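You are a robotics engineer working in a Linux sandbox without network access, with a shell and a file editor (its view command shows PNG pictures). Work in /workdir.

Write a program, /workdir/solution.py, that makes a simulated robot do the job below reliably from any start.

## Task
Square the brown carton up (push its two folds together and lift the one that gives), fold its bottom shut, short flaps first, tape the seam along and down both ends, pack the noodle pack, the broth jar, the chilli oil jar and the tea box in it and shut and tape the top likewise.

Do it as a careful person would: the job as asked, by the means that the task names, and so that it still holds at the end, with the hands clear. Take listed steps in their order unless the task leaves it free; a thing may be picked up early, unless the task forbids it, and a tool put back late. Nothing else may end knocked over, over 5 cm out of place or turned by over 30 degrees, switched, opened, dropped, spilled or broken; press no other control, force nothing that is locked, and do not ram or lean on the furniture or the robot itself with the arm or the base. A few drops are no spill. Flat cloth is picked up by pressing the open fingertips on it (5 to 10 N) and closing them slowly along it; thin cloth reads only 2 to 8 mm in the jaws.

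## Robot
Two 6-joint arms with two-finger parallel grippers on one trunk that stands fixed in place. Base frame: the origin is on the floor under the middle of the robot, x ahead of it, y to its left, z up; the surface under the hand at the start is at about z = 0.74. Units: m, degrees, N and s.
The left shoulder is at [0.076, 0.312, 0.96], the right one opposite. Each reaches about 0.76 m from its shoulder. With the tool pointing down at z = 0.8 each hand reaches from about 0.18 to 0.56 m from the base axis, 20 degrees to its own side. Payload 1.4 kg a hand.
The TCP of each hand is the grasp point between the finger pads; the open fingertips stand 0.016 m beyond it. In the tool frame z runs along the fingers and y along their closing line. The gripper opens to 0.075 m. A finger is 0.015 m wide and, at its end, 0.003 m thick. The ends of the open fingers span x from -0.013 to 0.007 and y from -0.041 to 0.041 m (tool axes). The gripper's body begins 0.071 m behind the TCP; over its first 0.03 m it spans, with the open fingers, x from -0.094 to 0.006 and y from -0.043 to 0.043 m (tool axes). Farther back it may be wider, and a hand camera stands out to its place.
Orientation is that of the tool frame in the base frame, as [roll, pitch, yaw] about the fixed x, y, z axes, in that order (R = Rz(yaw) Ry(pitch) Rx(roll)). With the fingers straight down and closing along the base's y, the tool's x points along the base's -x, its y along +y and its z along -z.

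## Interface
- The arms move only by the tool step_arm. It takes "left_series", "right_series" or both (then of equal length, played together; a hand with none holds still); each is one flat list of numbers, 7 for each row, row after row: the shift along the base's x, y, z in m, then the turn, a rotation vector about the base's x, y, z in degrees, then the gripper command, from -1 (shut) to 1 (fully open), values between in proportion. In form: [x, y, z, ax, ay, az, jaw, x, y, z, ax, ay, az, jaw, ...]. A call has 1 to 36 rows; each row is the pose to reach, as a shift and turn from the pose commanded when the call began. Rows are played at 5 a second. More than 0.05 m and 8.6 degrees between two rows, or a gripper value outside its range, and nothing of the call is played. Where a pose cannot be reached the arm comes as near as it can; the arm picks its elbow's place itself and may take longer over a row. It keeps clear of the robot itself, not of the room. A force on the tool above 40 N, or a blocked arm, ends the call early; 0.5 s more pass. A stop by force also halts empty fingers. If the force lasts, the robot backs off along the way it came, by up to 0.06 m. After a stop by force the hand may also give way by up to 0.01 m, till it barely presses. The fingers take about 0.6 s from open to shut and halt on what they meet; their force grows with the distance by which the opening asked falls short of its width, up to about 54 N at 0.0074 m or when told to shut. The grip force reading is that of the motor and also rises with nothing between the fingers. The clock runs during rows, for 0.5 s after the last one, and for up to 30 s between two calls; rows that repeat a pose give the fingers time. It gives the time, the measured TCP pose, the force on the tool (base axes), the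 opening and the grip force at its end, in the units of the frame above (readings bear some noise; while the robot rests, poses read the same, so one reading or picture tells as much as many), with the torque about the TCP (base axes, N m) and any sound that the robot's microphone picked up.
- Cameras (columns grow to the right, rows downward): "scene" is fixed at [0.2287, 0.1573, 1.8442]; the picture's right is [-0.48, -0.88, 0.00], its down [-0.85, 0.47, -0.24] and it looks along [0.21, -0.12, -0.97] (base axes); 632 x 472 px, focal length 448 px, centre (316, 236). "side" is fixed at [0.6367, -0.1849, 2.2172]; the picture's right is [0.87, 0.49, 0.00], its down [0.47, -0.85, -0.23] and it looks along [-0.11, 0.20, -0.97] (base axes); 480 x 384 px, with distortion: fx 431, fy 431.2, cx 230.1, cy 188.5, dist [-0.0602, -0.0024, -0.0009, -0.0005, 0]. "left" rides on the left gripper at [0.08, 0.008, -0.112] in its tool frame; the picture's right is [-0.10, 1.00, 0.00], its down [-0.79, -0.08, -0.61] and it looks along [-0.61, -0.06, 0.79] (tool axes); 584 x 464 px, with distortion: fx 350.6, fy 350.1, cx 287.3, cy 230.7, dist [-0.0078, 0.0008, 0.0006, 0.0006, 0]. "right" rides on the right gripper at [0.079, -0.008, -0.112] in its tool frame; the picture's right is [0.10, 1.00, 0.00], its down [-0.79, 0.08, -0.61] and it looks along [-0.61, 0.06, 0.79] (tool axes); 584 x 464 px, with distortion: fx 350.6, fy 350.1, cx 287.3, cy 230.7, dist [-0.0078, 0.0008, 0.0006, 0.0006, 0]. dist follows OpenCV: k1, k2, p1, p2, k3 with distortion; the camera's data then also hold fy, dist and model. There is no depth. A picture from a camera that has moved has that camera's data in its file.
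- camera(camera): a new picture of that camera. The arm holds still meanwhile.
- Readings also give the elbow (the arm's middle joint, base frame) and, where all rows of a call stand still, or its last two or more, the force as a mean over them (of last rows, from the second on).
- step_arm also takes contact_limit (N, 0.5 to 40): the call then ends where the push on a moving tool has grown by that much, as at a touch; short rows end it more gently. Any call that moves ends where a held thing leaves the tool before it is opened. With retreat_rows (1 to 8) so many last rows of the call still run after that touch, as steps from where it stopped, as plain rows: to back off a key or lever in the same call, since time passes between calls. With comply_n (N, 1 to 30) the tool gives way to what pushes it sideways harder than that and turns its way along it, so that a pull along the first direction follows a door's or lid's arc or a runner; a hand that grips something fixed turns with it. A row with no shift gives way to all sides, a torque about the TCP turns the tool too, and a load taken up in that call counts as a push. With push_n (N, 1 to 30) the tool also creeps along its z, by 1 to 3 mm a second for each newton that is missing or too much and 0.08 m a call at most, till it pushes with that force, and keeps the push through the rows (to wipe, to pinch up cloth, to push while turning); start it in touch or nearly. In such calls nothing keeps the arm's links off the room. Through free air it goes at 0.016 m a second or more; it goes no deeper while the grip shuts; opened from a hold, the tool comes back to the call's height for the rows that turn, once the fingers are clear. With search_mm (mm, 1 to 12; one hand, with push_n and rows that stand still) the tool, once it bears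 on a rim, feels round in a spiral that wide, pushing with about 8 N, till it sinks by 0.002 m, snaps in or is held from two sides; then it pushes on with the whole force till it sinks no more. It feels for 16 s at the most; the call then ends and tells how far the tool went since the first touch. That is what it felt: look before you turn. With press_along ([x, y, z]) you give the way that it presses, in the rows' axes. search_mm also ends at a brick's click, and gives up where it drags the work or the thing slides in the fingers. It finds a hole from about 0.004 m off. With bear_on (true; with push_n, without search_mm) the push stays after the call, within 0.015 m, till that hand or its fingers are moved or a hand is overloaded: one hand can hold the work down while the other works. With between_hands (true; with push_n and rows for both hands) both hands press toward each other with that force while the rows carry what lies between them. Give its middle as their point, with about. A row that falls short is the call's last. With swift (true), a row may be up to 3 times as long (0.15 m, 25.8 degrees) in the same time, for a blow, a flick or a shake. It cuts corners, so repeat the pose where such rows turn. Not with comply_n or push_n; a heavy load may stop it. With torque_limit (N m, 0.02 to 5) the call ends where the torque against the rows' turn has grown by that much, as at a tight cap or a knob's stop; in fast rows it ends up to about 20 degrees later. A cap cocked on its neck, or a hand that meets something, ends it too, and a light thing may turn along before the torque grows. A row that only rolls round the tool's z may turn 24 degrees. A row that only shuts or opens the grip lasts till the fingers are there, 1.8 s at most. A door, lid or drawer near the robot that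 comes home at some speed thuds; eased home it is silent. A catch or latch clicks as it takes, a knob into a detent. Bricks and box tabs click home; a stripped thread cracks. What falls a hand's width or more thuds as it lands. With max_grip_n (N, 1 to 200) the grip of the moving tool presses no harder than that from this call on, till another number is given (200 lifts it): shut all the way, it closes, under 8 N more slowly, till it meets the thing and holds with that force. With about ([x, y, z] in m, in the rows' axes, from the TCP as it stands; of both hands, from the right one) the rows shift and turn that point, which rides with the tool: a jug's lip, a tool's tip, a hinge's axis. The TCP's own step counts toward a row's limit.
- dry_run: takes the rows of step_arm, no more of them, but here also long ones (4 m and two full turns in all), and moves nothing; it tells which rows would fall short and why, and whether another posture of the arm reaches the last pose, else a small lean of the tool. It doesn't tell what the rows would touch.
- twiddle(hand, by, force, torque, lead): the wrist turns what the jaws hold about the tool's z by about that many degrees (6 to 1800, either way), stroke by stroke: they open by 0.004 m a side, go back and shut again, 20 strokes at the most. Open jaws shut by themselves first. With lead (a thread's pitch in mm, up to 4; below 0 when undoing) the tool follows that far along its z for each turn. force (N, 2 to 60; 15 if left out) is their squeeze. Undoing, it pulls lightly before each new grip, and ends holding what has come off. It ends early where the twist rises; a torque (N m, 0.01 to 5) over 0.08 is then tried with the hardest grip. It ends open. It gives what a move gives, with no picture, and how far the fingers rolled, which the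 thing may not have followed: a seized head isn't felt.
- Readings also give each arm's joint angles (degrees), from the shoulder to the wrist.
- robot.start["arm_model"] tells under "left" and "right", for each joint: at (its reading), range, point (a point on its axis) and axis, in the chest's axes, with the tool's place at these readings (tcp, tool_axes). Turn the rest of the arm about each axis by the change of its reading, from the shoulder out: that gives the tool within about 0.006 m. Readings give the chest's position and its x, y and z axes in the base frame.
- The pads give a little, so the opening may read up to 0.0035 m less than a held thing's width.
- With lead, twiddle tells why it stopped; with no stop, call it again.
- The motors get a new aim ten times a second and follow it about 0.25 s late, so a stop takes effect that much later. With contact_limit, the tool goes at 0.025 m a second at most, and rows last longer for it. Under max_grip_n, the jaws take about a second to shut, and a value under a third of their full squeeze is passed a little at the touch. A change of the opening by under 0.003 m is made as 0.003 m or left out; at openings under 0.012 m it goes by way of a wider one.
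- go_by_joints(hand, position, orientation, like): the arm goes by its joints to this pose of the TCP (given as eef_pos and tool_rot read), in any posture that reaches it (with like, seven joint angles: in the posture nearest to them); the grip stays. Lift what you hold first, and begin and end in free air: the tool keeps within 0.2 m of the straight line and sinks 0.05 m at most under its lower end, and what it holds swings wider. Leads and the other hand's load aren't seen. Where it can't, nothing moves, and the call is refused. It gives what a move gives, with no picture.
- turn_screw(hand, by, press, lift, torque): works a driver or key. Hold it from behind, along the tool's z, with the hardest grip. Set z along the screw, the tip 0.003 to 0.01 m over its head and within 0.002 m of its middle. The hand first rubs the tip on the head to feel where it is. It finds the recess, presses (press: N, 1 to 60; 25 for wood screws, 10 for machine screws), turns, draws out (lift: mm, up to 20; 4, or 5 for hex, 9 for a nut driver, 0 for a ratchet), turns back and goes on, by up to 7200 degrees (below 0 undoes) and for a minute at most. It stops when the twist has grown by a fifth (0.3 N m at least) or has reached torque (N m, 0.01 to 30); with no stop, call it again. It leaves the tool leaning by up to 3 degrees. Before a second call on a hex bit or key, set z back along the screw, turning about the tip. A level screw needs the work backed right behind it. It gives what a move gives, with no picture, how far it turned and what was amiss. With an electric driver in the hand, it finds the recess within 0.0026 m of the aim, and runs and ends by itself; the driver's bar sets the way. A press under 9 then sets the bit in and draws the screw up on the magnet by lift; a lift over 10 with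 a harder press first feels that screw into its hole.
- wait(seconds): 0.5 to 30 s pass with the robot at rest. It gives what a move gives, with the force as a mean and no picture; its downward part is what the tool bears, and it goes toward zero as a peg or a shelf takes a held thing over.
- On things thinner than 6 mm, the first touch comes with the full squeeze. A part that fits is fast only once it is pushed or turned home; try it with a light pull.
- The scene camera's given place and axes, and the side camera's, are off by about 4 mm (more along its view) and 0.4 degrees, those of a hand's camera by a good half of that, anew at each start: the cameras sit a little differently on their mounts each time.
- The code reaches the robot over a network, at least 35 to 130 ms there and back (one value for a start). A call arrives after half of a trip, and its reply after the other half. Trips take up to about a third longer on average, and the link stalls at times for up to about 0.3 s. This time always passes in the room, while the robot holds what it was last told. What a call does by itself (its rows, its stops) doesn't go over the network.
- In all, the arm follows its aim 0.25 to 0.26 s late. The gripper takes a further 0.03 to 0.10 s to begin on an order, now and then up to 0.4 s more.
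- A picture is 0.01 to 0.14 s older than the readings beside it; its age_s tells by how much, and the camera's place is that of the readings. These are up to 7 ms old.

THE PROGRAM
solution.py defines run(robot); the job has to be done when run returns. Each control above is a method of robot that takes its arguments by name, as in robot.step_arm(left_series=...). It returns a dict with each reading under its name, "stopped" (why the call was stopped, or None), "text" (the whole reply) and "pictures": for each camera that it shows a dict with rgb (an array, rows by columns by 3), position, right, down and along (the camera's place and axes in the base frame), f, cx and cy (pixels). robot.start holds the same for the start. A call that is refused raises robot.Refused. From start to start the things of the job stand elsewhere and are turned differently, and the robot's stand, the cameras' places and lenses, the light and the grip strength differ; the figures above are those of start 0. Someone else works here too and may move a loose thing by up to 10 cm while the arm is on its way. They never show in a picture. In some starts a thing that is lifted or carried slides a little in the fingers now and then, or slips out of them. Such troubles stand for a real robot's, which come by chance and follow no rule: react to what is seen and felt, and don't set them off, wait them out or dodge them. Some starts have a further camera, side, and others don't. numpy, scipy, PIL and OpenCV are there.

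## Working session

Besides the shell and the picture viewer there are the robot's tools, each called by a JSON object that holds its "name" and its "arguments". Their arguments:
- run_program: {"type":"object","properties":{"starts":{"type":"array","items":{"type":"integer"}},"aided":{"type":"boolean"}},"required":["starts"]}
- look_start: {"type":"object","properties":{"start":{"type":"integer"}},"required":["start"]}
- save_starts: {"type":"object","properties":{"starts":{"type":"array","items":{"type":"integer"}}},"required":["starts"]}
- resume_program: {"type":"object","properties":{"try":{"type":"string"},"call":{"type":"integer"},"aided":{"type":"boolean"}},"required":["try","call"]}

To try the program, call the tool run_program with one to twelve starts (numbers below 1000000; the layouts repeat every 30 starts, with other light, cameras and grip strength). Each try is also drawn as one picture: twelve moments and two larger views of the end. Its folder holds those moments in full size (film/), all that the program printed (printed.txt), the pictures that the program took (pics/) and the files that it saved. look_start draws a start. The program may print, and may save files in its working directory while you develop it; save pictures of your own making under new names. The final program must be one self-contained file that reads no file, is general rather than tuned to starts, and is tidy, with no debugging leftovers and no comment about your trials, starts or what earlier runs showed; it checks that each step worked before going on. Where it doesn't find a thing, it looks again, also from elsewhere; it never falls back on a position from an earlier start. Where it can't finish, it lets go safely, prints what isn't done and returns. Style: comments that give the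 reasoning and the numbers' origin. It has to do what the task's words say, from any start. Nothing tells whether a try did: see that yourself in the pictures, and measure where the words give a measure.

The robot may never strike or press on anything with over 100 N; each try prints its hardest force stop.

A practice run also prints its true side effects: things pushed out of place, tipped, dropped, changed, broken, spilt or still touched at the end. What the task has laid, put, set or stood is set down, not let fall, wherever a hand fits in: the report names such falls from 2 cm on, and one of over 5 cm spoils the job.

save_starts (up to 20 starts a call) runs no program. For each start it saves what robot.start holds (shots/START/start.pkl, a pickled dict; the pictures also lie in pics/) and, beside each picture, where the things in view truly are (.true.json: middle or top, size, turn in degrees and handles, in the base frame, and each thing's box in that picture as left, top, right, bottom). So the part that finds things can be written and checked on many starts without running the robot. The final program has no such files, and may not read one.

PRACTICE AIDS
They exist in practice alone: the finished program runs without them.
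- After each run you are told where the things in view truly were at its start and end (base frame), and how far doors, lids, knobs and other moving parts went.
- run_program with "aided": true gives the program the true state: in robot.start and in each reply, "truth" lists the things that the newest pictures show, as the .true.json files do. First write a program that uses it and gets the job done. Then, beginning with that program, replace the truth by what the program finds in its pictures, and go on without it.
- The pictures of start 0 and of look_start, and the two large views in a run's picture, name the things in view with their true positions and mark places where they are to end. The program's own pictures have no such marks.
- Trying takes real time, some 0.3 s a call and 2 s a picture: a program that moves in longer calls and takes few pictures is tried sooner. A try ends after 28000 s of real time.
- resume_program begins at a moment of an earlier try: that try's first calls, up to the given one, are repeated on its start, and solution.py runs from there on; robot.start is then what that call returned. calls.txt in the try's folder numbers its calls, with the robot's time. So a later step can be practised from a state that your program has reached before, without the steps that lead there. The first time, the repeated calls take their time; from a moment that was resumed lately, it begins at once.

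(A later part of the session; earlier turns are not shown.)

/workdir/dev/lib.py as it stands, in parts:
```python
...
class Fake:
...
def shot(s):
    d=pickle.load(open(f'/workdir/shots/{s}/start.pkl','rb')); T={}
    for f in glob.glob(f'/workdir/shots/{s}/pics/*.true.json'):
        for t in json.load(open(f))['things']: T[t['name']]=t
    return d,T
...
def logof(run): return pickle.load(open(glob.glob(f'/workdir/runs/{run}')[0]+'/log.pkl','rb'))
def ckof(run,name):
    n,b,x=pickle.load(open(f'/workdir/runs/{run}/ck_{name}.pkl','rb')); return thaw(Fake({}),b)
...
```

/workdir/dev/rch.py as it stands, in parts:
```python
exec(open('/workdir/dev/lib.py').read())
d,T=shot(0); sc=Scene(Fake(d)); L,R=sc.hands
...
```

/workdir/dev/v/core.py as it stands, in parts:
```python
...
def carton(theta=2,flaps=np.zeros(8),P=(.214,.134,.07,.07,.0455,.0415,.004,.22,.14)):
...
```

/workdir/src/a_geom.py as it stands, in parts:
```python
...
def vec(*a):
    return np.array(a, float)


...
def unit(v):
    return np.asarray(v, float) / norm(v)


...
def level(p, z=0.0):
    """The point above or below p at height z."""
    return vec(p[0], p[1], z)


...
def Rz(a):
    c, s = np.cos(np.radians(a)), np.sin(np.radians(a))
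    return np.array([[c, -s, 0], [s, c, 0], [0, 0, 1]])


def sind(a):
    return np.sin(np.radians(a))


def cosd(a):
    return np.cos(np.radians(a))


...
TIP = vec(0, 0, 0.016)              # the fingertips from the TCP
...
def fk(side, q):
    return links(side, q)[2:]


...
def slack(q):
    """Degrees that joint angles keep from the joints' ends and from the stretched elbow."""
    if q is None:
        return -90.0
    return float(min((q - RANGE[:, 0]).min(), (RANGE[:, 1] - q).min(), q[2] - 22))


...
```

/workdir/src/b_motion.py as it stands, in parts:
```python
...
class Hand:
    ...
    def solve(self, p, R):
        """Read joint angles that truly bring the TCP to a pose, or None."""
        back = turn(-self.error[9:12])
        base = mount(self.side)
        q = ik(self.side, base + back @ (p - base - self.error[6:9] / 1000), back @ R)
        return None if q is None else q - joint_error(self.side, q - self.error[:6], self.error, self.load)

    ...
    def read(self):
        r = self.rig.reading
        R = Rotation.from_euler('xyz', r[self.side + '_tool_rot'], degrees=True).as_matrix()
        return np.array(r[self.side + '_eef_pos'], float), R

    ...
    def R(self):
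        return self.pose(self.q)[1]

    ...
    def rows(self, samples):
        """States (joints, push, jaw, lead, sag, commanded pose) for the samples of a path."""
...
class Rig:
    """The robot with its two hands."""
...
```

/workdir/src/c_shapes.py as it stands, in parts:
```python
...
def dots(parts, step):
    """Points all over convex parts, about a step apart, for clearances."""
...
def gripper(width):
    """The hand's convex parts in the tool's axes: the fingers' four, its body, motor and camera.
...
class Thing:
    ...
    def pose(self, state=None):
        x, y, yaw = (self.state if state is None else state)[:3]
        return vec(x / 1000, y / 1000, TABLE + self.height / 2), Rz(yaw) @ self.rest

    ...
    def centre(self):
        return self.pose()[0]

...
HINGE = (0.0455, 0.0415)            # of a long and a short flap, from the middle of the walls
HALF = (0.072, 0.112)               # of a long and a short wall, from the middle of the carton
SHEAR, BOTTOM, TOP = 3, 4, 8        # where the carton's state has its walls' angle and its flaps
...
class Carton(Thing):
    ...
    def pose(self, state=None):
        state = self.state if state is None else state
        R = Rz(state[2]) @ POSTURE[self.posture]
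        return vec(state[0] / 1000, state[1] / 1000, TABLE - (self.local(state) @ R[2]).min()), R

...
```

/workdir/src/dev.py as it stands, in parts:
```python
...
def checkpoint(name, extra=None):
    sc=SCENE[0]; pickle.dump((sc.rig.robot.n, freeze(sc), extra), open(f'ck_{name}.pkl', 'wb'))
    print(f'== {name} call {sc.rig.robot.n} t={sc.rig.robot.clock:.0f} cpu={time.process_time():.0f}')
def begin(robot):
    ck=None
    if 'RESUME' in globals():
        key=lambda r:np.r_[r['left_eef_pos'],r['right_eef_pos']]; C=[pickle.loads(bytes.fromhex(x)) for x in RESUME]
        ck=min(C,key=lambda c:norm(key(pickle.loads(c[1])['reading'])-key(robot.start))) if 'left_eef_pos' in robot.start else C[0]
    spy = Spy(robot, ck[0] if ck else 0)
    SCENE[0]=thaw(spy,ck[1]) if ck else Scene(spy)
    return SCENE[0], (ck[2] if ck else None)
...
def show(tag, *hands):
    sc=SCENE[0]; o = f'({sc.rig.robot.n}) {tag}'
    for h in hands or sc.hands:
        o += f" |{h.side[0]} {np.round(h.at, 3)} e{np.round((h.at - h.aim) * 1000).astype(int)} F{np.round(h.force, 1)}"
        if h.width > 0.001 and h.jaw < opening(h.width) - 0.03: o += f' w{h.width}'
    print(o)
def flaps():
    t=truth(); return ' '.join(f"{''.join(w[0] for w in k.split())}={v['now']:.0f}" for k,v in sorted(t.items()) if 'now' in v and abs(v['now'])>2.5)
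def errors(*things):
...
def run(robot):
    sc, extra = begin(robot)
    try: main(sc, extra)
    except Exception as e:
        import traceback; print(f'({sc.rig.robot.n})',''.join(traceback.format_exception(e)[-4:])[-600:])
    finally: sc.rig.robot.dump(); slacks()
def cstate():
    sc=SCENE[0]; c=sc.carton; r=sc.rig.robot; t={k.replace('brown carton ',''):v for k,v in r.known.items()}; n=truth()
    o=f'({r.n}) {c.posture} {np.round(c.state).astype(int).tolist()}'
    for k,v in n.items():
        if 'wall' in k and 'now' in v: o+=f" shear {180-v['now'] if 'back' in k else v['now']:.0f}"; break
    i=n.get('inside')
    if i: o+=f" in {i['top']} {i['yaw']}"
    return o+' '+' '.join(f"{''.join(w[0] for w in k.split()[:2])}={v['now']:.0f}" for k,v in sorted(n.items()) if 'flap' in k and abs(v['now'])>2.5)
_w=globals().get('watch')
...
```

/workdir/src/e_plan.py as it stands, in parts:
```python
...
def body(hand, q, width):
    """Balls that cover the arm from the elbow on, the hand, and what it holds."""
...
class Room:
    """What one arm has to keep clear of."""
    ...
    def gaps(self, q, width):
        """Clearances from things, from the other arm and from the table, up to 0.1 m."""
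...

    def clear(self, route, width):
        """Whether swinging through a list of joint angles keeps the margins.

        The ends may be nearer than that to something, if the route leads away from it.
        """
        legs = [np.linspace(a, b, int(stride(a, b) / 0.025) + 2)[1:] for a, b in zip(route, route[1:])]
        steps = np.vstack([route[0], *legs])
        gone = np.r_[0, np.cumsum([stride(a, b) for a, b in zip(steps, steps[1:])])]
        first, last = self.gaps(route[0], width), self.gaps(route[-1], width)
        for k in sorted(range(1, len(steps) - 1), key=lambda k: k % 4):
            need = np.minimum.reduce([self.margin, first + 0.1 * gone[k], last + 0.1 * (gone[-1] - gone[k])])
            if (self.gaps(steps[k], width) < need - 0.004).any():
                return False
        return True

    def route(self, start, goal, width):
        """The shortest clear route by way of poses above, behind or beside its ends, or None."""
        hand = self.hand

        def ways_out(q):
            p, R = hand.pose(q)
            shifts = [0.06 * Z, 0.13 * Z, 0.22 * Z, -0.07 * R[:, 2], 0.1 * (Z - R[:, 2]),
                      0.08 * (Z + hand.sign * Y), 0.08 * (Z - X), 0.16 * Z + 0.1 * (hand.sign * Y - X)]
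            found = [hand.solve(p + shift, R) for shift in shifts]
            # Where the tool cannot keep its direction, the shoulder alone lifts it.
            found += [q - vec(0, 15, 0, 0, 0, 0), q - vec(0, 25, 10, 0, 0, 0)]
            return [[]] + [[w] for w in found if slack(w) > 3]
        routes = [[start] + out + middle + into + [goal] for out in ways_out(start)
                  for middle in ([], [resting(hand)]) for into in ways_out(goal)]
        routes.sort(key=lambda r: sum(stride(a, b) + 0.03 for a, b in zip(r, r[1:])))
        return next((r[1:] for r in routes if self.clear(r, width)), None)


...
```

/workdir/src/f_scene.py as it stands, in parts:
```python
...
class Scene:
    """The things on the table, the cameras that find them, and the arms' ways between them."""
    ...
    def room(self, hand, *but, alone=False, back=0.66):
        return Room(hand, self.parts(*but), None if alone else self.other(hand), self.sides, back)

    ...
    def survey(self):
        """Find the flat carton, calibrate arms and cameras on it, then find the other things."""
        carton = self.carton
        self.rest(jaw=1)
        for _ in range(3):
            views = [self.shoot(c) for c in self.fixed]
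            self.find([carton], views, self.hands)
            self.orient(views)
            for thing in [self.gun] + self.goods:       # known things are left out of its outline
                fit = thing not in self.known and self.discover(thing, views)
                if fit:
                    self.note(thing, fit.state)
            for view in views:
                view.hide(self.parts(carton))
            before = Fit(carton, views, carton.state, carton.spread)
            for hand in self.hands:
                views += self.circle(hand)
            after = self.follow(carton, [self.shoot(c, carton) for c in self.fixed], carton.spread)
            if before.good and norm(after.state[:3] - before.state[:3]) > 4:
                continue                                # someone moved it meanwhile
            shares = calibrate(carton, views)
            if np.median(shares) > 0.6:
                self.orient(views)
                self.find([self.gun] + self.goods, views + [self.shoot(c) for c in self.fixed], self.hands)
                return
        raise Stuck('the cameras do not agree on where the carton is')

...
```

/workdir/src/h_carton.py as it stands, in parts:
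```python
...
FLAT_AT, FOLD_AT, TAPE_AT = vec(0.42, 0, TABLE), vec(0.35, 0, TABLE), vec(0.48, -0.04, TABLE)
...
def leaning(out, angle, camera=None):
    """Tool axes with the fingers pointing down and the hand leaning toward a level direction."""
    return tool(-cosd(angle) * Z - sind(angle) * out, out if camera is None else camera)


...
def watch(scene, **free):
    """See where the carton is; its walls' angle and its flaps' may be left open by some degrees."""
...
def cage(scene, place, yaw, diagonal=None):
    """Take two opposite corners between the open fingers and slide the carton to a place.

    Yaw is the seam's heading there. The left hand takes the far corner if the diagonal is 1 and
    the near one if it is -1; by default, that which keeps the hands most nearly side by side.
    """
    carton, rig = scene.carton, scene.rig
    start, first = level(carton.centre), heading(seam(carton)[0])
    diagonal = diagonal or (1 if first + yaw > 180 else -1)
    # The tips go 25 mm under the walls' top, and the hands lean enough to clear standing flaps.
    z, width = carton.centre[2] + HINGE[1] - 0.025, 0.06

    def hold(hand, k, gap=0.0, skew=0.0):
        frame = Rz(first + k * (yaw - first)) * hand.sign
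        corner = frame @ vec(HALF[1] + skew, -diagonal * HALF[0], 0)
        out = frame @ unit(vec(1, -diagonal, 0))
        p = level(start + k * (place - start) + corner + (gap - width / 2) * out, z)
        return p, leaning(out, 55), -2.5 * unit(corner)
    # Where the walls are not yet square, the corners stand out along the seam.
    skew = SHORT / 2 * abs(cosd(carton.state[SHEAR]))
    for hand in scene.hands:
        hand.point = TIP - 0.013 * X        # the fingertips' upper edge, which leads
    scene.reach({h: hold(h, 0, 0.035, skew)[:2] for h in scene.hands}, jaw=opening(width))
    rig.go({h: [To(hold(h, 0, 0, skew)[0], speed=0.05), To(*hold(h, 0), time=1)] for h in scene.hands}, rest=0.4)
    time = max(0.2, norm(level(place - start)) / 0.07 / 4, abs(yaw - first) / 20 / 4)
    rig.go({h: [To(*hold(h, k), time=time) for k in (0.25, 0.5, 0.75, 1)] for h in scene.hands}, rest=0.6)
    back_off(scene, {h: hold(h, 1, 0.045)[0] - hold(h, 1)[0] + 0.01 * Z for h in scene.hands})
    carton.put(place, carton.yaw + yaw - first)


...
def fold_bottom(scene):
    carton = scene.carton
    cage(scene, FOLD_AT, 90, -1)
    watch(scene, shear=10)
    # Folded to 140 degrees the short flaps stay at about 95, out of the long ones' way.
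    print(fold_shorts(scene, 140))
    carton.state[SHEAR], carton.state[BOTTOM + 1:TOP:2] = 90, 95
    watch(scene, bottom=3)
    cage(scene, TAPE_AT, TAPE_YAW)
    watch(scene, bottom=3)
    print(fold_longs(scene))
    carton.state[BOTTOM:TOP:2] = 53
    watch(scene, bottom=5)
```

```bash
cd /workdir && python3 - <<'E'
p='src/h_carton.py'; s=open(p).read()
a=s.index("    # The tips go 25 mm under"); b=s.index("    # Where the walls are not yet square")
s=s[:a]+'''    # The tips go 20 mm under the walls' top, and the hands lean enough to clear standing flaps.
    z, width = carton.centre[2] + HINGE[1] - 0.02, 0.055

    def hold(hand, k, gap=0.0, skew=0.0):
        frame = Rz(first + k * (yaw - first)) @ np.diag([hand.sign, -hand.sign * diagonal, 1])
        # Neither wrist can lean away from the robot, so the hands face the corners off their middle.
        slant = 19 if hand.sign * diagonal > 0 else 62
        corner = frame @ vec(HALF[1] + skew, HALF[0], 0)
        p = corner + frame @ vec(gap - width / 2 * sind(slant), gap - width / 2 * cosd(slant), 0)
        return (level(start + k * (place - start) + p, z), leaning(frame @ Rz(slant) @ X, 49),
                -2.5 * unit(corner))
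'''+s[b:]
s=s.replace("hold(h, 0, 0.035, skew)","hold(h, 0, 0.02, skew)").replace("hold(h, 1, 0.045)[0] - hold(h, 1)[0] + 0.01 * Z","hold(h, 1, 0.025)[0] - hold(h, 1)[0] + 0.015 * Z")
s=s.replace('''    cage(scene, FOLD_AT, 90, -1)
    watch(scene, shear=10)
''','''    for _ in range(3):
        if carton.state[SHEAR] > 86:
            break
        cage(scene, FOLD_AT, 90, -1)
        carton.state[SHEAR] = 88
        watch(scene, shear=10)
''')
open(p,'w').write(s)
E
cat > exp/s4.py <<'E'
_bo=back_off
def back_off(sc,s): show('off',*s); _bo(sc,s)
def main(sc, extra):
    fold_bottom(sc); checkpoint('creased')
E
./mk s4.py 055 stood
```

```text
resume 055_start22 184
```

{"name": "resume_program", "arguments": {"try": "runs/055_start22", "call": 184, "aided": true}}

```text
start 22: the program ran to its end; ended at 367 s after 1 calls; force stops 0; side effects: none; picture: runs/056_start22/film.png
truly, at the start (base frame, m): noodle pack middle [0.42, 0.301, 0.761], turned -169.0 degrees; brown carton inside top [0.432, 0.059, 0.813], turned 147.0 degrees; broth jar middle [0.491, -0.178, 0.773], turned -169.0 degrees; chilli oil jar middle [0.578, -0.185, 0.769], turned 158.0 degrees; tea box middle [0.46, 0.21, 0.77], turned 11.0 degrees; brown carton back bottom flap middle [0.338, 0.17, 0.751], turned to 0.0 degrees (shut 90.0, open 0.0); brown carton back wall middle [0.293, 0.102, 0.751], turned to 178.0 degrees (shut 90.0, open 0.0); brown carton front bottom flap middle [0.455, 0.094, 0.742], turned to 0.0 degrees (shut 90.0, open 0.0); brown carton back top flap middle [0.249, 0.034, 0.751], turned to 0.0 degrees (shut 90.0, open 0.0); brown carton left bottom flap middle [0.486, 0.068, 0.748], turned to 0.0 degrees (shut 90.0, open 0.0);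 brown carton left wall middle [0.444, 0.004, 0.748], turned to 2.0 degrees (shut 90.0, open 0.0); brown carton front top flap middle [0.366, -0.043, 0.742], turned to 0.0 degrees (shut 90.0, open 0.0); brown carton left top flap middle [0.401, -0.061, 0.748], turned to 0.0 degrees (shut 90.0, open 0.0); red tape gun middle [0.502, -0.317, 0.769], turned -10.0 degrees; carton leaflet middle [0.772, 0.116, 0.873], turned -101.0 degrees
truly, at the end (base frame, m): brown carton middle [0.291, 0.046, 0.856], turned -90.0 degrees; noodle pack middle [0.293, 0.45, 0.761], turned -91.0 degrees; brown carton inside top [0.363, 0.046, 0.896], turned -90.0 degrees; broth jar middle [0.297, -0.392, 0.773], turned -119.0 degrees; chilli oil jar middle [0.609, -0.352, 0.769], turned 139.0 degrees; tea box middle [0.375, 0.459, 0.77], turned 90.0 degrees; brown carton right wall middle [0.359, -0.086, 0.856], turned to 73.8 degrees (shut 90.0, open 0.0); brown carton right bottom flap middle [0.359, -0.085, 0.934], turned to -0.0 degrees (shut 90.0, open 0.0); brown carton right top flap middle [0.359, -0.086, 0.779], turned to -0.1 degrees (shut 90.0, open 0.0); brown carton back wall middle [0.429, 0.007, 0.856], turned to 106.2 degrees (shut 90.0, open 0.0); brown carton back bottom flap middle [0.429, 0.007, 0.938], turned to -0.6 degrees (shut 90.0, open 0.0); brown carton back top flap middle [0.429, 0.007, 0.775], turned to -0.2 degrees (shut 90.0, open 0.0); brown carton front bottom flap middle [0.291, 0.046, 0.938], turned to 0.1 degrees (shut 90.0, open 0.0); brown carton front top flap middle [0.292, 0.046, 0.775], turned to 1.5 degrees (shut 90.0, open 0.0); brown carton left bottom flap middle [0.361, 0.138, 0.934], turned to 0.4 degrees (shut 90.0, open 0.0); brown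 carton left wall middle [0.361, 0.138, 0.856], turned to 73.8 degrees (shut 90.0, open 0.0)
truly, parts that move: brown carton back bottom flap turns from 90 (shut) to 0 (open) degrees: 0 at the start, -11.8 to 0.4 on the way, -0.6 at the end; brown carton back wall turns from 90 (shut) to 0 (open) degrees: 178 at the start, 45 to 178 on the way, 106.2 at the end; brown carton front bottom flap turns from 90 (shut) to 0 (open) degrees: 0 at the start, 0 to 0.1 on the way, 0.1 at the end; brown carton back top flap turns from 90 (shut) to 0 (open) degrees: 0 at the start, -0.2 to 0.5 on the way, -0.2 at the end; brown carton left bottom flap turns from 90 (shut) to 0 (open) degrees: 0 at the start, 0 to 0.4 on the way, 0.4 at the end; brown carton left wall turns from 90 (shut) to 0 (open) degrees: 2 at the start, 2 to 135 on the way, 73.8 at the end; brown carton front top flap turns from 90 (shut) to 0 (open) degrees: 0 at the start, 0 to 4.1 on the way, 1.5 at the end; brown carton left top flap turns from 90 (shut) to 0 (open) degrees: 0 at the start, 0 to 2.8 on the way, 0.5 at the end
(185)   File "solution.py", line 1816, in cage
    scene.reach({h: hold(h, 0, 0.02, skew)[:2] for h in scene.hands}, jaw=opening(width))
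    ~~~~~~~~~~~^^^^^^^^^^^^^^^^^^^^^^^^^^^^^^^^^^^^^^^^^^^^^^^^^^^^^^^^^^^^^^^^^^^^^^^^^^
  File "solution.py", line 1210, in reach
    self.travel({h: h.joints(*pose) for h, pose in poses.items()}, **options)
    ~~~~~~~~~~~^^^^^^^^^^^^^^^^^^^^^^^^^^^^^^^^^^^^^^^^^^^^^^^^^^^^^^^^^^^^^^
  File "solution.py", line 1194, in travel
    raise Stuck(f'there is no clear way for the {next(iter(goals)).side} arm')
<run_path>.Stuck: there is no clear way for the left arm
```

```bash
cd /workdir && cat > dev/sim.py <<'E'
# ideal offline robot: catches planning/reach errors. usage: exec after lib; sc=ideal(ckof(...))
exec(open('/workdir/dev/lib.py').read())
CLOCK=[0]; LOW={}
def _play(self,rows,**o):
    r=dict(self.reading); CLOCK[0]+=.5+.2*len(next(iter(rows.values())))
    who=[f for f in __import__('traceback').extract_stack() if '/src/' in f.filename and 'b_motion' not in f.filename][-1]
    for h,rr in rows.items():
        k=(who.name,who.lineno,h.side[0]); LOW[k]=min(LOW.get(k,99),min(slack(x[0]) for x in rr))
        h.q,h.push,h.jaw,h.lead,h.sag,h.cmd=rr[-1]; p,R=fk(h.side,h.q)
        r[h.side+'_eef_pos']=p; r[h.side+'_tool_rot']=Rotation.from_matrix(R).as_euler('xyz',degrees=True)
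        w=(h.jaw+1)*.0375; r[h.side+'_width']=max(w,WIDTH.get(h.side,0)) if h.jaw<-.9 else w
    r['stopped']=None; r['text']=''; self.reading=r; self.heard=' rip snap'; return True
WIDTH={}
Rig.play=_play; Rig.wait=lambda s,seconds:CLOCK.__setitem__(0,CLOCK[0]+seconds)
class _F: good=True; support=1
def _fol(self,t,*a,**k): f=_F(); f.state=t.state; return f
Scene.follow=_fol; Scene.locate=_fol; Scene.shoot=lambda *a,**k:None
_pick=pick
def pick(sc,h,t,pose,g):
    WIDTH[h.side]=g.width; return _pick(sc,h,t,pose,g)
_fl=forget_load
def forget_load(h): WIDTH.pop(h.side,0); _fl(h)
_route=Room.route
def route(self,a,b,w):
    r=_route(self,a,b,w)
    if r is None: print('no route',self.hand.side,'gaps',np.round(self.gaps(a,w)*1000),np.round(self.gaps(b,w)*1000),'alone' if self.other is None else '',np.round(a),np.round(b))
    return r
Room.route=route
def report(lim=5): print('t',round(CLOCK[0]),{k:round(v) for k,v in LOW.items() if v<lim})
E
cat > /tmp/t.py <<'E'
exec(open('/workdir/dev/sim.py').read())
sc=ckof('055_start22','stood')
try: fold_bottom(sc)
finally: report()
E
OMP_NUM_THREADS=1 python3 /tmp/t.py 2>&1 | tail -12
```

```text
  File "/workdir/src/h_carton.py", line 249, in fold_bottom
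    cage(scene, FOLD_AT, 90, -1)
    ~~~~^^^^^^^^^^^^^^^^^^^^^^^^
  File "/workdir/src/h_carton.py", line 182, in cage
    scene.reach({h: hold(h, 0, 0.02, skew)[:2] for h in scene.hands}, jaw=opening(width))
    ~~~~~~~~~~~^^^^^^^^^^^^^^^^^^^^^^^^^^^^^^^^^^^^^^^^^^^^^^^^^^^^^^^^^^^^^^^^^^^^^^^^^^
  File "/workdir/src/f_scene.py", line 75, in reach
    self.travel({h: h.joints(*pose) for h, pose in poses.items()}, **options)
    ~~~~~~~~~~~^^^^^^^^^^^^^^^^^^^^^^^^^^^^^^^^^^^^^^^^^^^^^^^^^^^^^^^^^^^^^^
  File "/workdir/src/f_scene.py", line 59, in travel
    raise Stuck(f'there is no clear way for the {next(iter(goals)).side} arm')
Stuck: there is no clear way for the left arm
```

```bash
cd /workdir && OMP_NUM_THREADS=1 python3 /tmp/t.py 2>&1 | grep "no route"
```

```text
no route left gaps [ 59. 100. 100.] [ -1. 100. 100.] alone [-21.  -2.  94.  78.  90.  -1.] [ 35. -29. 162.   1.  95.   2.]
no route left gaps [ 59. 100. 100.] [ -1. 100. 100.]  [-21.  -2.  94.  78.  90.  -1.] [ 35. -29. 162.   1.  95.   2.]
no route left gaps [ 59. 100. 100.] [ -1. 100. 100.]  [-21.  -2.  94.  78.  90.  -1.] [ 35. -29. 162.   1.  95.   2.]
```

```bash
cd /workdir && cat >> dev/sim.py <<'E'
def why(room,q,w):
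    P,r=body(room.hand,q,w); o=[]
    for i,s in enumerate(room.solids):
        g=(P@s.planes[:,:3].T+s.planes[:,3]).max(1)-r
        if g.min()<.012: k=g.argmin(); p,R=room.hand.pose(q); o.append(f"{['platform','pole','shL','shR','leaflet','wallR','wallL'][i] if i<7 else i-7}:{g.min()*1000:.0f}@{np.round(R.T@(P[k]-p)*1000).astype(int)}")
    return ' '.join(o)
def route(self,a,b,w):
    r=_route(self,a,b,w)
    if r is None and self.other is not None: print('no route',self.hand.side,'from',np.round(self.gaps(a,w)*1000),why(self,a,w),'to',np.round(self.gaps(b,w)*1000),why(self,b,w))
    return r
Room.route=route
E
OMP_NUM_THREADS=1 python3 /tmp/t.py 2>&1 | grep "no route"
```

```text
no route left from [ 59. 100. 100.]  to [ -1. 100. 100.] platform:-1@[ 108  -22 -104] shL:1@[ -51   13 -228]
no route left from [ 59. 100. 100.]  to [ -1. 100. 100.] platform:-1@[ 108  -22 -104] shL:1@[ -51   13 -228]
```

```bash
cd /workdir && python3 - <<'E'
p='src/h_carton.py'; s=open(p).read()
s=s.replace('''        frame = Rz(first + k * (yaw - first)) @ np.diag([hand.sign, -hand.sign * diagonal, 1])
        # Neither wrist can lean away from the robot, so the hands face the corners off their middle.
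        slant = 19 if hand.sign * diagonal > 0 else 62
''','''        now = first + k * (yaw - first)
        frame = Rz(now) @ np.diag([hand.sign, -hand.sign * diagonal, 1])
        # The wrists have slack only when they lean to their own sides, however the corner faces.
        slant = np.clip(diagonal * (now - 90 - 8 * hand.sign), 21, 65)
''')
open(p,'w').write(s)
p='src/e_plan.py'; s=open(p).read()
s=s.replace('''    def clear(self, route, width):
        """Whether swinging through a list of joint angles keeps the margins.
''','''    def clear(self, route, width, care):
        """Whether swinging through a list of joint angles keeps a share of the margins.
''')
s=s.replace('''            need = np.minimum.reduce([self.margin, first + 0.1 * gone[k], last + 0.1 * (gone[-1] - gone[k])])
''','''            need = np.minimum.reduce([care * self.margin, first + 0.1 * care * gone[k],
                                      last + 0.1 * care * (gone[-1] - gone[k])])
''')
s=s.replace("return next((r[1:] for r in routes if self.clear(r, width)), None)","return next((r[1:] for care in (1, 0.5) for r in routes if self.clear(r, width, care)), None)")
open(p,'w').write(s)
E
OMP_NUM_THREADS=1 python3 /tmp/t.py 2>&1 | tail -5
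```

```text
139.8049170266856
91.9852195394399
t 80 {}
```

```bash
cd /workdir && ./mk s4.py 055 stood
```

```text
resume 055_start22 184
```

{"name": "resume_program", "arguments": {"try": "runs/055_start22", "call": 184, "aided": true}}

```text
start 22: the program ran to its end; ended at 465 s after 53 calls; force stops 0; side effects: none; picture: runs/057_start22/film.png
truly, at the start (base frame, m): noodle pack middle [0.42, 0.301, 0.761], turned -169.0 degrees; brown carton inside top [0.432, 0.059, 0.813], turned 147.0 degrees; broth jar middle [0.491, -0.178, 0.773], turned -169.0 degrees; chilli oil jar middle [0.578, -0.185, 0.769], turned 158.0 degrees; tea box middle [0.46, 0.21, 0.77], turned 11.0 degrees; brown carton back bottom flap middle [0.338, 0.17, 0.751], turned to 0.0 degrees (shut 90.0, open 0.0); brown carton back wall middle [0.293, 0.102, 0.751], turned to 178.0 degrees (shut 90.0, open 0.0); brown carton front bottom flap middle [0.455, 0.094, 0.742], turned to 0.0 degrees (shut 90.0, open 0.0); brown carton back top flap middle [0.249, 0.034, 0.751], turned to 0.0 degrees (shut 90.0, open 0.0); brown carton left bottom flap middle [0.486, 0.068, 0.748], turned to 0.0 degrees (shut 90.0, open 0.0); brown carton left wall middle [0.444, 0.004, 0.748], turned to 2.0 degrees (shut 90.0, open 0.0); brown carton front top flap middle [0.366, -0.043, 0.742], turned to 0.0 degrees (shut 90.0, open 0.0); brown carton left top flap middle [0.401, -0.061, 0.748], turned to 0.0 degrees (shut 90.0, open 0.0); red tape gun middle [0.502, -0.317, 0.769], turned -10.0 degrees; carton leaflet middle [0.772, 0.116, 0.873], turned -101.0 degrees
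truly, at the end (base frame, m): brown carton middle [0.382, -0.139, 0.856], turned -43.0 degrees; noodle pack middle [0.293, 0.45, 0.761], turned -91.0 degrees; brown carton inside top [0.43, -0.086, 0.896], turned -43.0 degrees; broth jar middle [0.297, -0.392, 0.773], turned -119.0 degrees; chilli oil jar middle [0.609, -0.352, 0.769], turned 139.0 degrees; tea box middle [0.375, 0.459, 0.77], turned 90.0 degrees; brown carton front bottom flap middle [0.395, -0.125, 0.932], turned to 33.6 degrees (shut 90.0, open 0.0); brown carton right bottom flap middle [0.49, -0.139, 0.902], turned to 84.4 degrees (shut 90.0, open 0.0); brown carton back bottom flap middle [0.485, -0.038, 0.938], turned to -1.5 degrees (shut 90.0, open 0.0); brown carton left bottom flap middle [0.376, -0.038, 0.898], turned to 89.8 degrees (shut 90.0, open 0.0); brown carton right wall middle [0.515, -0.165, 0.856], turned to 87.2 degrees (shut 90.0, open 0.0); brown carton back wall middle [0.484, -0.038, 0.856], turned to 92.8 degrees (shut 90.0, open 0.0); brown carton left wall middle [0.351, -0.012, 0.856], turned to 87.2 degrees (shut 90.0, open 0.0); brown carton right top flap middle [0.515, -0.165, 0.779], turned to -0.1 degrees (shut 90.0, open 0.0); brown carton left top flap middle [0.351, -0.013, 0.779], turned to 0.5 degrees (shut 90.0, open 0.0); brown carton back top flap middle [0.484, -0.038, 0.775], turned to -0.5 degrees (shut 90.0, open 0.0)
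truly, parts that move: brown carton back bottom flap turns from 90 (shut) to 0 (open) degrees: 0 at the start, -1.8 to 13.8 on the way, -1.5 at the end; brown carton back wall turns from 90 (shut) to 0 (open) degrees: 178 at the start, 81.9 to 178 on the way, 92.8 at the end; brown carton front bottom flap turns from 90 (shut) to 0 (open) degrees: 0 at the start, 0 to 60.8 on the way, 33.6 at the end; brown carton back top flap turns from 90 (shut) to 0 (open) degrees: 0 at the start, -1.7 to 1.8 on the way, -0.5 at the end; brown carton left bottom flap turns from 90 (shut) to 0 (open) degrees: 0 at the start, 0 to 149.2 on the way, 89.8 at the end; brown carton left wall turns from 90 (shut) to 0 (open) degrees: 2 at the start, 2 to 98.1 on the way, 87.2 at the end; brown carton front top flap turns from 90 (shut) to 0 (open) degrees: 0 at the start, 0 to 3.9 on the way, 1.3 at the end; brown carton left top flap turns from 90 (shut) to 0 (open) degrees: 0 at the start, 0 to 0.5 on the way, 0.5 at the end
(190) off |l [0.312 0.099 0.885] e[ 8 -3  8] F[ 1.2 -2.5 -1.8] |r [ 0.389 -0.099  0.877] e[-7  3  0] F[-1.   0.9  1.5]
(193) bottom up [354, 0, -96, 98, -1, 0, 2, 1, 0, 0, 0, 0] shear 98 in [0.352, -0.007, 0.896] -96.0  sup 0.93 n413 d[0.7 0.7 0.2 0.3]
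140.32181095239883
(212) bottom up [355, -3, -98, 90, 1, 94, 1, 95, 0, 0, 0, 0] shear 92 in [0.353, -0.001, 0.896] -99.0 lb=90 rb=84 sup 0.86 n328 d[0.8 0.8 0.2 0. ]
(218) off |l [0.44  0.058 0.879] e[6 3 2] F[ 1.  -3.9 -0.6] |r [ 0.514 -0.136  0.878] e[-5  3  1] F[ 4.3  3.8 -2. ]
(221) bottom up [484, -36, -40, 90, 1, 93, 1, 95, 0, 0, 0, 0] shear 87 in [0.48, -0.031, 0.896] -39.0 lb=90 rb=84 sup 0.68 n308 d[0.8 0.8 0.2 0. ]
88.61371370239064
(237) bottom up [436, -95, -43, 90, 52, 92, 55, 95, 0, 0, 0, 0] shear 87 in [0.43, -0.086, 0.896] -43.0 fb=34 lb=90 rb=84 sup 0.60 n140 d[1.1 1.1 0.4 0. ]
== creased call 237 t=465 cpu=2
slack 212l:-5 222l:-90 234l:-90
```

```bash
cd /workdir && ls runs/057_start22/ runs/057_start22/film | head -40; cat > /tmp/t.py <<'E'
exec(open('/workdir/dev/lib.py').read())
for n,name,a,e in logof('057_start22'):
    if name!='camera' and (196<n<210 or 221<n<235):
        T={t['name'].replace('brown carton ',''):t for t in e.get('truth',[])}
        print(n,name[:4],np.round(e['left_eef_pos'],3),np.round(e['right_eef_pos'],3),' '.join(f"{''.join(w[0] for w in k.split()[:2])}={v['now']:.0f}" for k,v in sorted(T.items()) if 'bottom' in k or 'left wall' in k), T.get('inside',{}).get('top'))
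E
python3 /tmp/t.py
```

```text
runs/057_start22/:
c0192_scene.jpg
c0193_side.jpg
c0211_scene.jpg
c0212_side.jpg
c0220_side.jpg
c0221_scene.jpg
c0236_side.jpg
c0237_scene.jpg
calls.txt
ck_creased.pkl
film
film.png
log.pkl
pics
printed.txt
solution.py

runs/057_start22/film:
00_361s.png
01_379s.png
02_379s.png
03_399s.png
04_414s.png
05_414s.png
06_432s.png
07_432s.png
08_462s.png
09_465s.png
10_465s.png
11_465s.png
197 step [0.374 0.134 0.956] [ 0.342 -0.129  0.966] bb=-1 fb=0 lb=0 lw=97 rb=-0 [0.352, -0.007, 0.896]
198 step [0.372 0.118 0.955] [ 0.344 -0.11   0.964] bb=-1 fb=0 lb=13 lw=92 rb=13 [0.352, 0.0, 0.896]
199 step [0.367 0.104 0.953] [ 0.344 -0.097  0.962] bb=-1 fb=0 lb=28 lw=92 rb=25 [0.352, 0.0, 0.896]
200 step [0.366 0.09  0.946] [ 0.342 -0.084  0.955] bb=-1 fb=0 lb=43 lw=92 rb=40 [0.351, -0.002, 0.896]
201 step [0.366 0.082 0.939] [ 0.343 -0.073  0.945] bb=-1 fb=0 lb=54 lw=92 rb=54 [0.351, -0.002, 0.896]
202 step [0.367 0.066 0.927] [ 0.344 -0.063  0.937] bb=-1 fb=0 lb=76 lw=92 rb=68 [0.351, -0.002, 0.896]
203 step [0.367 0.062 0.917] [ 0.347 -0.056  0.923] bb=-1 fb=0 lb=88 lw=92 rb=84 [0.352, -0.002, 0.896]
204 step [0.369 0.063 0.901] [ 0.348 -0.055  0.912] bb=-1 fb=0 lb=105 lw=92 rb=94 [0.353, -0.002, 0.896]
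205 step [0.373 0.06  0.891] [ 0.348 -0.057  0.901] bb=-1 fb=0 lb=113 lw=92 rb=106 [0.353, -0.002, 0.896]
206 step [0.372 0.068 0.881] [ 0.351 -0.062  0.889] bb=-1 fb=0 lb=126 lw=92 rb=120 [0.353, -0.002, 0.896]
207 step [0.37  0.075 0.874] [ 0.349 -0.068  0.879] bb=-1 fb=0 lb=136 lw=92 rb=132 [0.353, -0.002, 0.896]
208 step [0.368 0.082 0.865] [ 0.346 -0.072  0.874] bb=-1 fb=0 lb=147 lw=92 rb=139 [0.353, -0.002, 0.896]
209 wait [0.367 0.084 0.864] [ 0.345 -0.074  0.874] bb=-1 fb=0 lb=149 lw=92 rb=140 [0.353, -0.002, 0.896]
222 step [0.432 0.115 0.884] [ 0.521 -0.188  0.896] bb=-1 fb=0 lb=90 lw=87 rb=84 [0.48, -0.031, 0.896]
223 step [0.552 0.06  0.942] [ 0.411 -0.125  0.969] bb=-1 fb=0 lb=90 lw=87 rb=84 [0.48, -0.031, 0.896]
224 step [0.556 0.059 0.956] [ 0.411 -0.125  0.968] bb=-1 fb=0 lb=90 lw=87 rb=84 [0.48, -0.031, 0.896]
225 step [0.552 0.058 0.948] [ 0.41  -0.125  0.968] bb=-1 fb=0 lb=90 lw=87 rb=84 [0.48, -0.031, 0.896]
226 step [0.553 0.057 0.951] [ 0.41  -0.125  0.968] bb=-1 fb=0 lb=90 lw=87 rb=84 [0.48, -0.031, 0.896]
227 step [0.535 0.04  0.948] [ 0.424 -0.106  0.962] bb=-1 fb=0 lb=90 lw=87 rb=84 [0.479, -0.032, 0.896]
228 step [0.529 0.025 0.955] [ 0.443 -0.087  0.973] bb=10 fb=17 lb=90 lw=88 rb=84 [0.482, -0.034, 0.896]
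229 step [0.515 0.015 0.956] [ 0.447 -0.077  0.964] bb=14 fb=39 lb=90 lw=88 rb=84 [0.472, -0.043, 0.896]
230 step [0.52  0.012 0.943] [ 0.453 -0.071  0.957] bb=12 fb=49 lb=90 lw=88 rb=85 [0.471, -0.045, 0.896]
231 step [0.528 0.002 0.936] [ 0.457 -0.069  0.947] bb=9 fb=61 lb=90 lw=88 rb=86 [0.471, -0.05, 0.896]
232 step [ 0.491 -0.036  0.926] [ 0.459 -0.047  0.939] bb=-2 fb=34 lb=90 lw=87 rb=85 [0.423, -0.09, 0.896]
233 step [ 0.501 -0.01   0.904] [ 0.47  -0.051  0.925] bb=-2 fb=34 lb=90 lw=87 rb=84 [0.43, -0.084, 0.898]
234 wait [ 0.502 -0.009  0.903] [ 0.471 -0.051  0.926] bb=-2 fb=34 lb=90 lw=87 rb=84 [0.431, -0.085, 0.898]
```

```bash
cd /workdir
cat > dev/strad.py <<'E'
exec(open('/workdir/dev/lib.py').read())
d,T=shot(0); sc=Scene(Fake(d)); L,R=sc.hands
# frame: x=l (across), y=s (along), z above short hinge plane; long hinge at (.072,.004)
def ori(psi,tau,rho): return leaning(Rz(psi)@Y,tau)@Rz(rho)
def evalp(Rt,A,w,C=vec(.35,0,.829)):
    c=Rt[:,1]*np.sign(Rt[0,1]+.3*Rt[2,1]); p=A+c*w/2-Rt@TIP
    G=gripper(w); sB=1 if c@Rt[:,1]>0 else 0
    PB=dots(G[2*sB:2*sB+2],.003)@Rt.T+p; PA=dots(G[2*(1-sB):2*(1-sB)+2],.003)@Rt.T+p; PH=dots(G[4:],.006)@Rt.T+p
    def far(P):
        m=(abs(P[:,1])<.107); r=np.hypot(.072-P[:,0],P[:,2]-.004); m&=(r<.07)&(P[:,2]>-.01); th=np.degrees(np.arctan2(.072-P[:,0],P[:,2]-.004)); return th[m],r[m],P[m]
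    th,r,P=far(np.vstack([PB,PH]))
    o=f'B th {th.max()+2:3.0f} r {r[th.argmax()]*1e3:2.0f} s {P[th.argmax(),1]*1e3:3.0f}' if len(th) else 'B none'
    th,r,P=far(PA); o+=f' | A th>={th.min():3.0f}' if len(th) else ' | A free  '
    P=np.vstack([PA,PB,PH]); m=(abs(P[:,1])<.107)&(P[:,2]<.074); o+=f' near {1e3*(P[m,0].min()+.07):3.0f}'
    m=(abs(P[:,1]-.112)<.004)&(abs(P[:,0])<.074); o+=f' wall {1e3*P[m,2].min() if m.any() else 99:3.0f}'
    m=(P[:,1]<.112)&(P[:,1]>.045)&(abs(P[:,0])<.067); o+=f' short {np.degrees(np.arctan2(.112-P[m,1],P[m,2]-.002)).max():3.0f}'
    o+=f' table {1e3*(P[:,2].min()+.089):3.0f} slack {slack(L.solve(p+C,Rt)):3.0f} smin {1e3*P[:,1].min():.0f}'
    return o
if __name__=='__main__':
  for psi,tau,rho in ((0,55,-55),(0,55,55),(30,50,30),(30,50,-30),(45,50,-40),(60,50,-50)):
    Rt=ori(psi,tau,rho); print(psi,tau,rho,'closing',np.round(Rt[:,1],2),'cam',np.round(Rt[:,0],2))
    if Rt[0,1]*Rt[2,1]<0: continue
    for l in (.055,.04,.025,.01,-.005): print('  ',l,evalp(Rt,vec(l,.078,0),.075))
E
python3 dev/strad.py
```

```text
0 55 -55 closing [ 0.57  0.47 -0.67] cam [-0.82  0.33 -0.47]
0 55 55 closing [ 0.57 -0.47  0.67] cam [ 0.82  0.33 -0.47]
   0.055 B th  -2 r 67 s  47 | A th>= 46 near  55 wall   5 short 104 table  84 slack   2 smin 37
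   0.04 B th  10 r 68 s  47 | A th>= 57 near  40 wall   5 short 104 table  84 slack   3 smin 37
   0.025 B th  22 r 68 s  45 | A th>= 67 near  25 wall   5 short 104 table  84 slack   4 smin 37
   0.01 B th  32 r 68 s  42 | A th>= 78 near  10 wall   5 short 104 table  84 slack   6 smin 37
   -0.005 B th  42 r 69 s  38 | A free   near  -5 wall   5 short 104 table  84 slack   7 smin 37
30 50 30 closing [0.91 0.15 0.38] cam [ 0.15  0.73 -0.66]
   0.055 B th -27 r 70 s 102 | A th>= 36 near  55 wall  16 short 105 table  83 slack  44 smin 51
   0.04 B th -11 r 69 s 107 | A th>= 49 near  40 wall  16 short 105 table  83 slack  41 smin 51
   0.025 B th   2 r 69 s 105 | A th>= 62 near  25 wall  16 short 105 table  83 slack  37 smin 51
   0.01 B th  14 r 69 s 107 | A th>= 78 near  10 wall  16 short 105 table  83 slack  34 smin 51
   -0.005 B th  27 r 35 s 107 | A free   near  -5 wall  16 short 105 table  83 slack  31 smin 51
30 50 -30 closing [ 0.59  0.71 -0.38] cam [-0.71  0.23 -0.66]
45 50 -40 closing [ 0.25  0.83 -0.49] cam [-0.8  -0.11 -0.59]
60 50 -50 closing [-0.11  0.8  -0.59] cam [-0.74 -0.46 -0.49]
   0.055 B th  34 r 68 s  27 | A th>= 14 near -57 wall  16 short 102 table  84 slack  37 smin 12
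   0.04 B th  43 r 70 s  24 | A th>= 35 near -72 wall  16 short 102 table  84 slack  34 smin 12
   0.025 B th  52 r 57 s  15 | A th>= 49 near -87 wall  16 short 102 table  84 slack  31 smin 12
   0.01 B th  60 r 70 s  15 | A th>= 58 near -102 wall  16 short 102 table  84 slack  29 smin 12
   -0.005 B none | A th>= 78 near -117 wall  16 short 102 table  84 slack  26 smin 12
```

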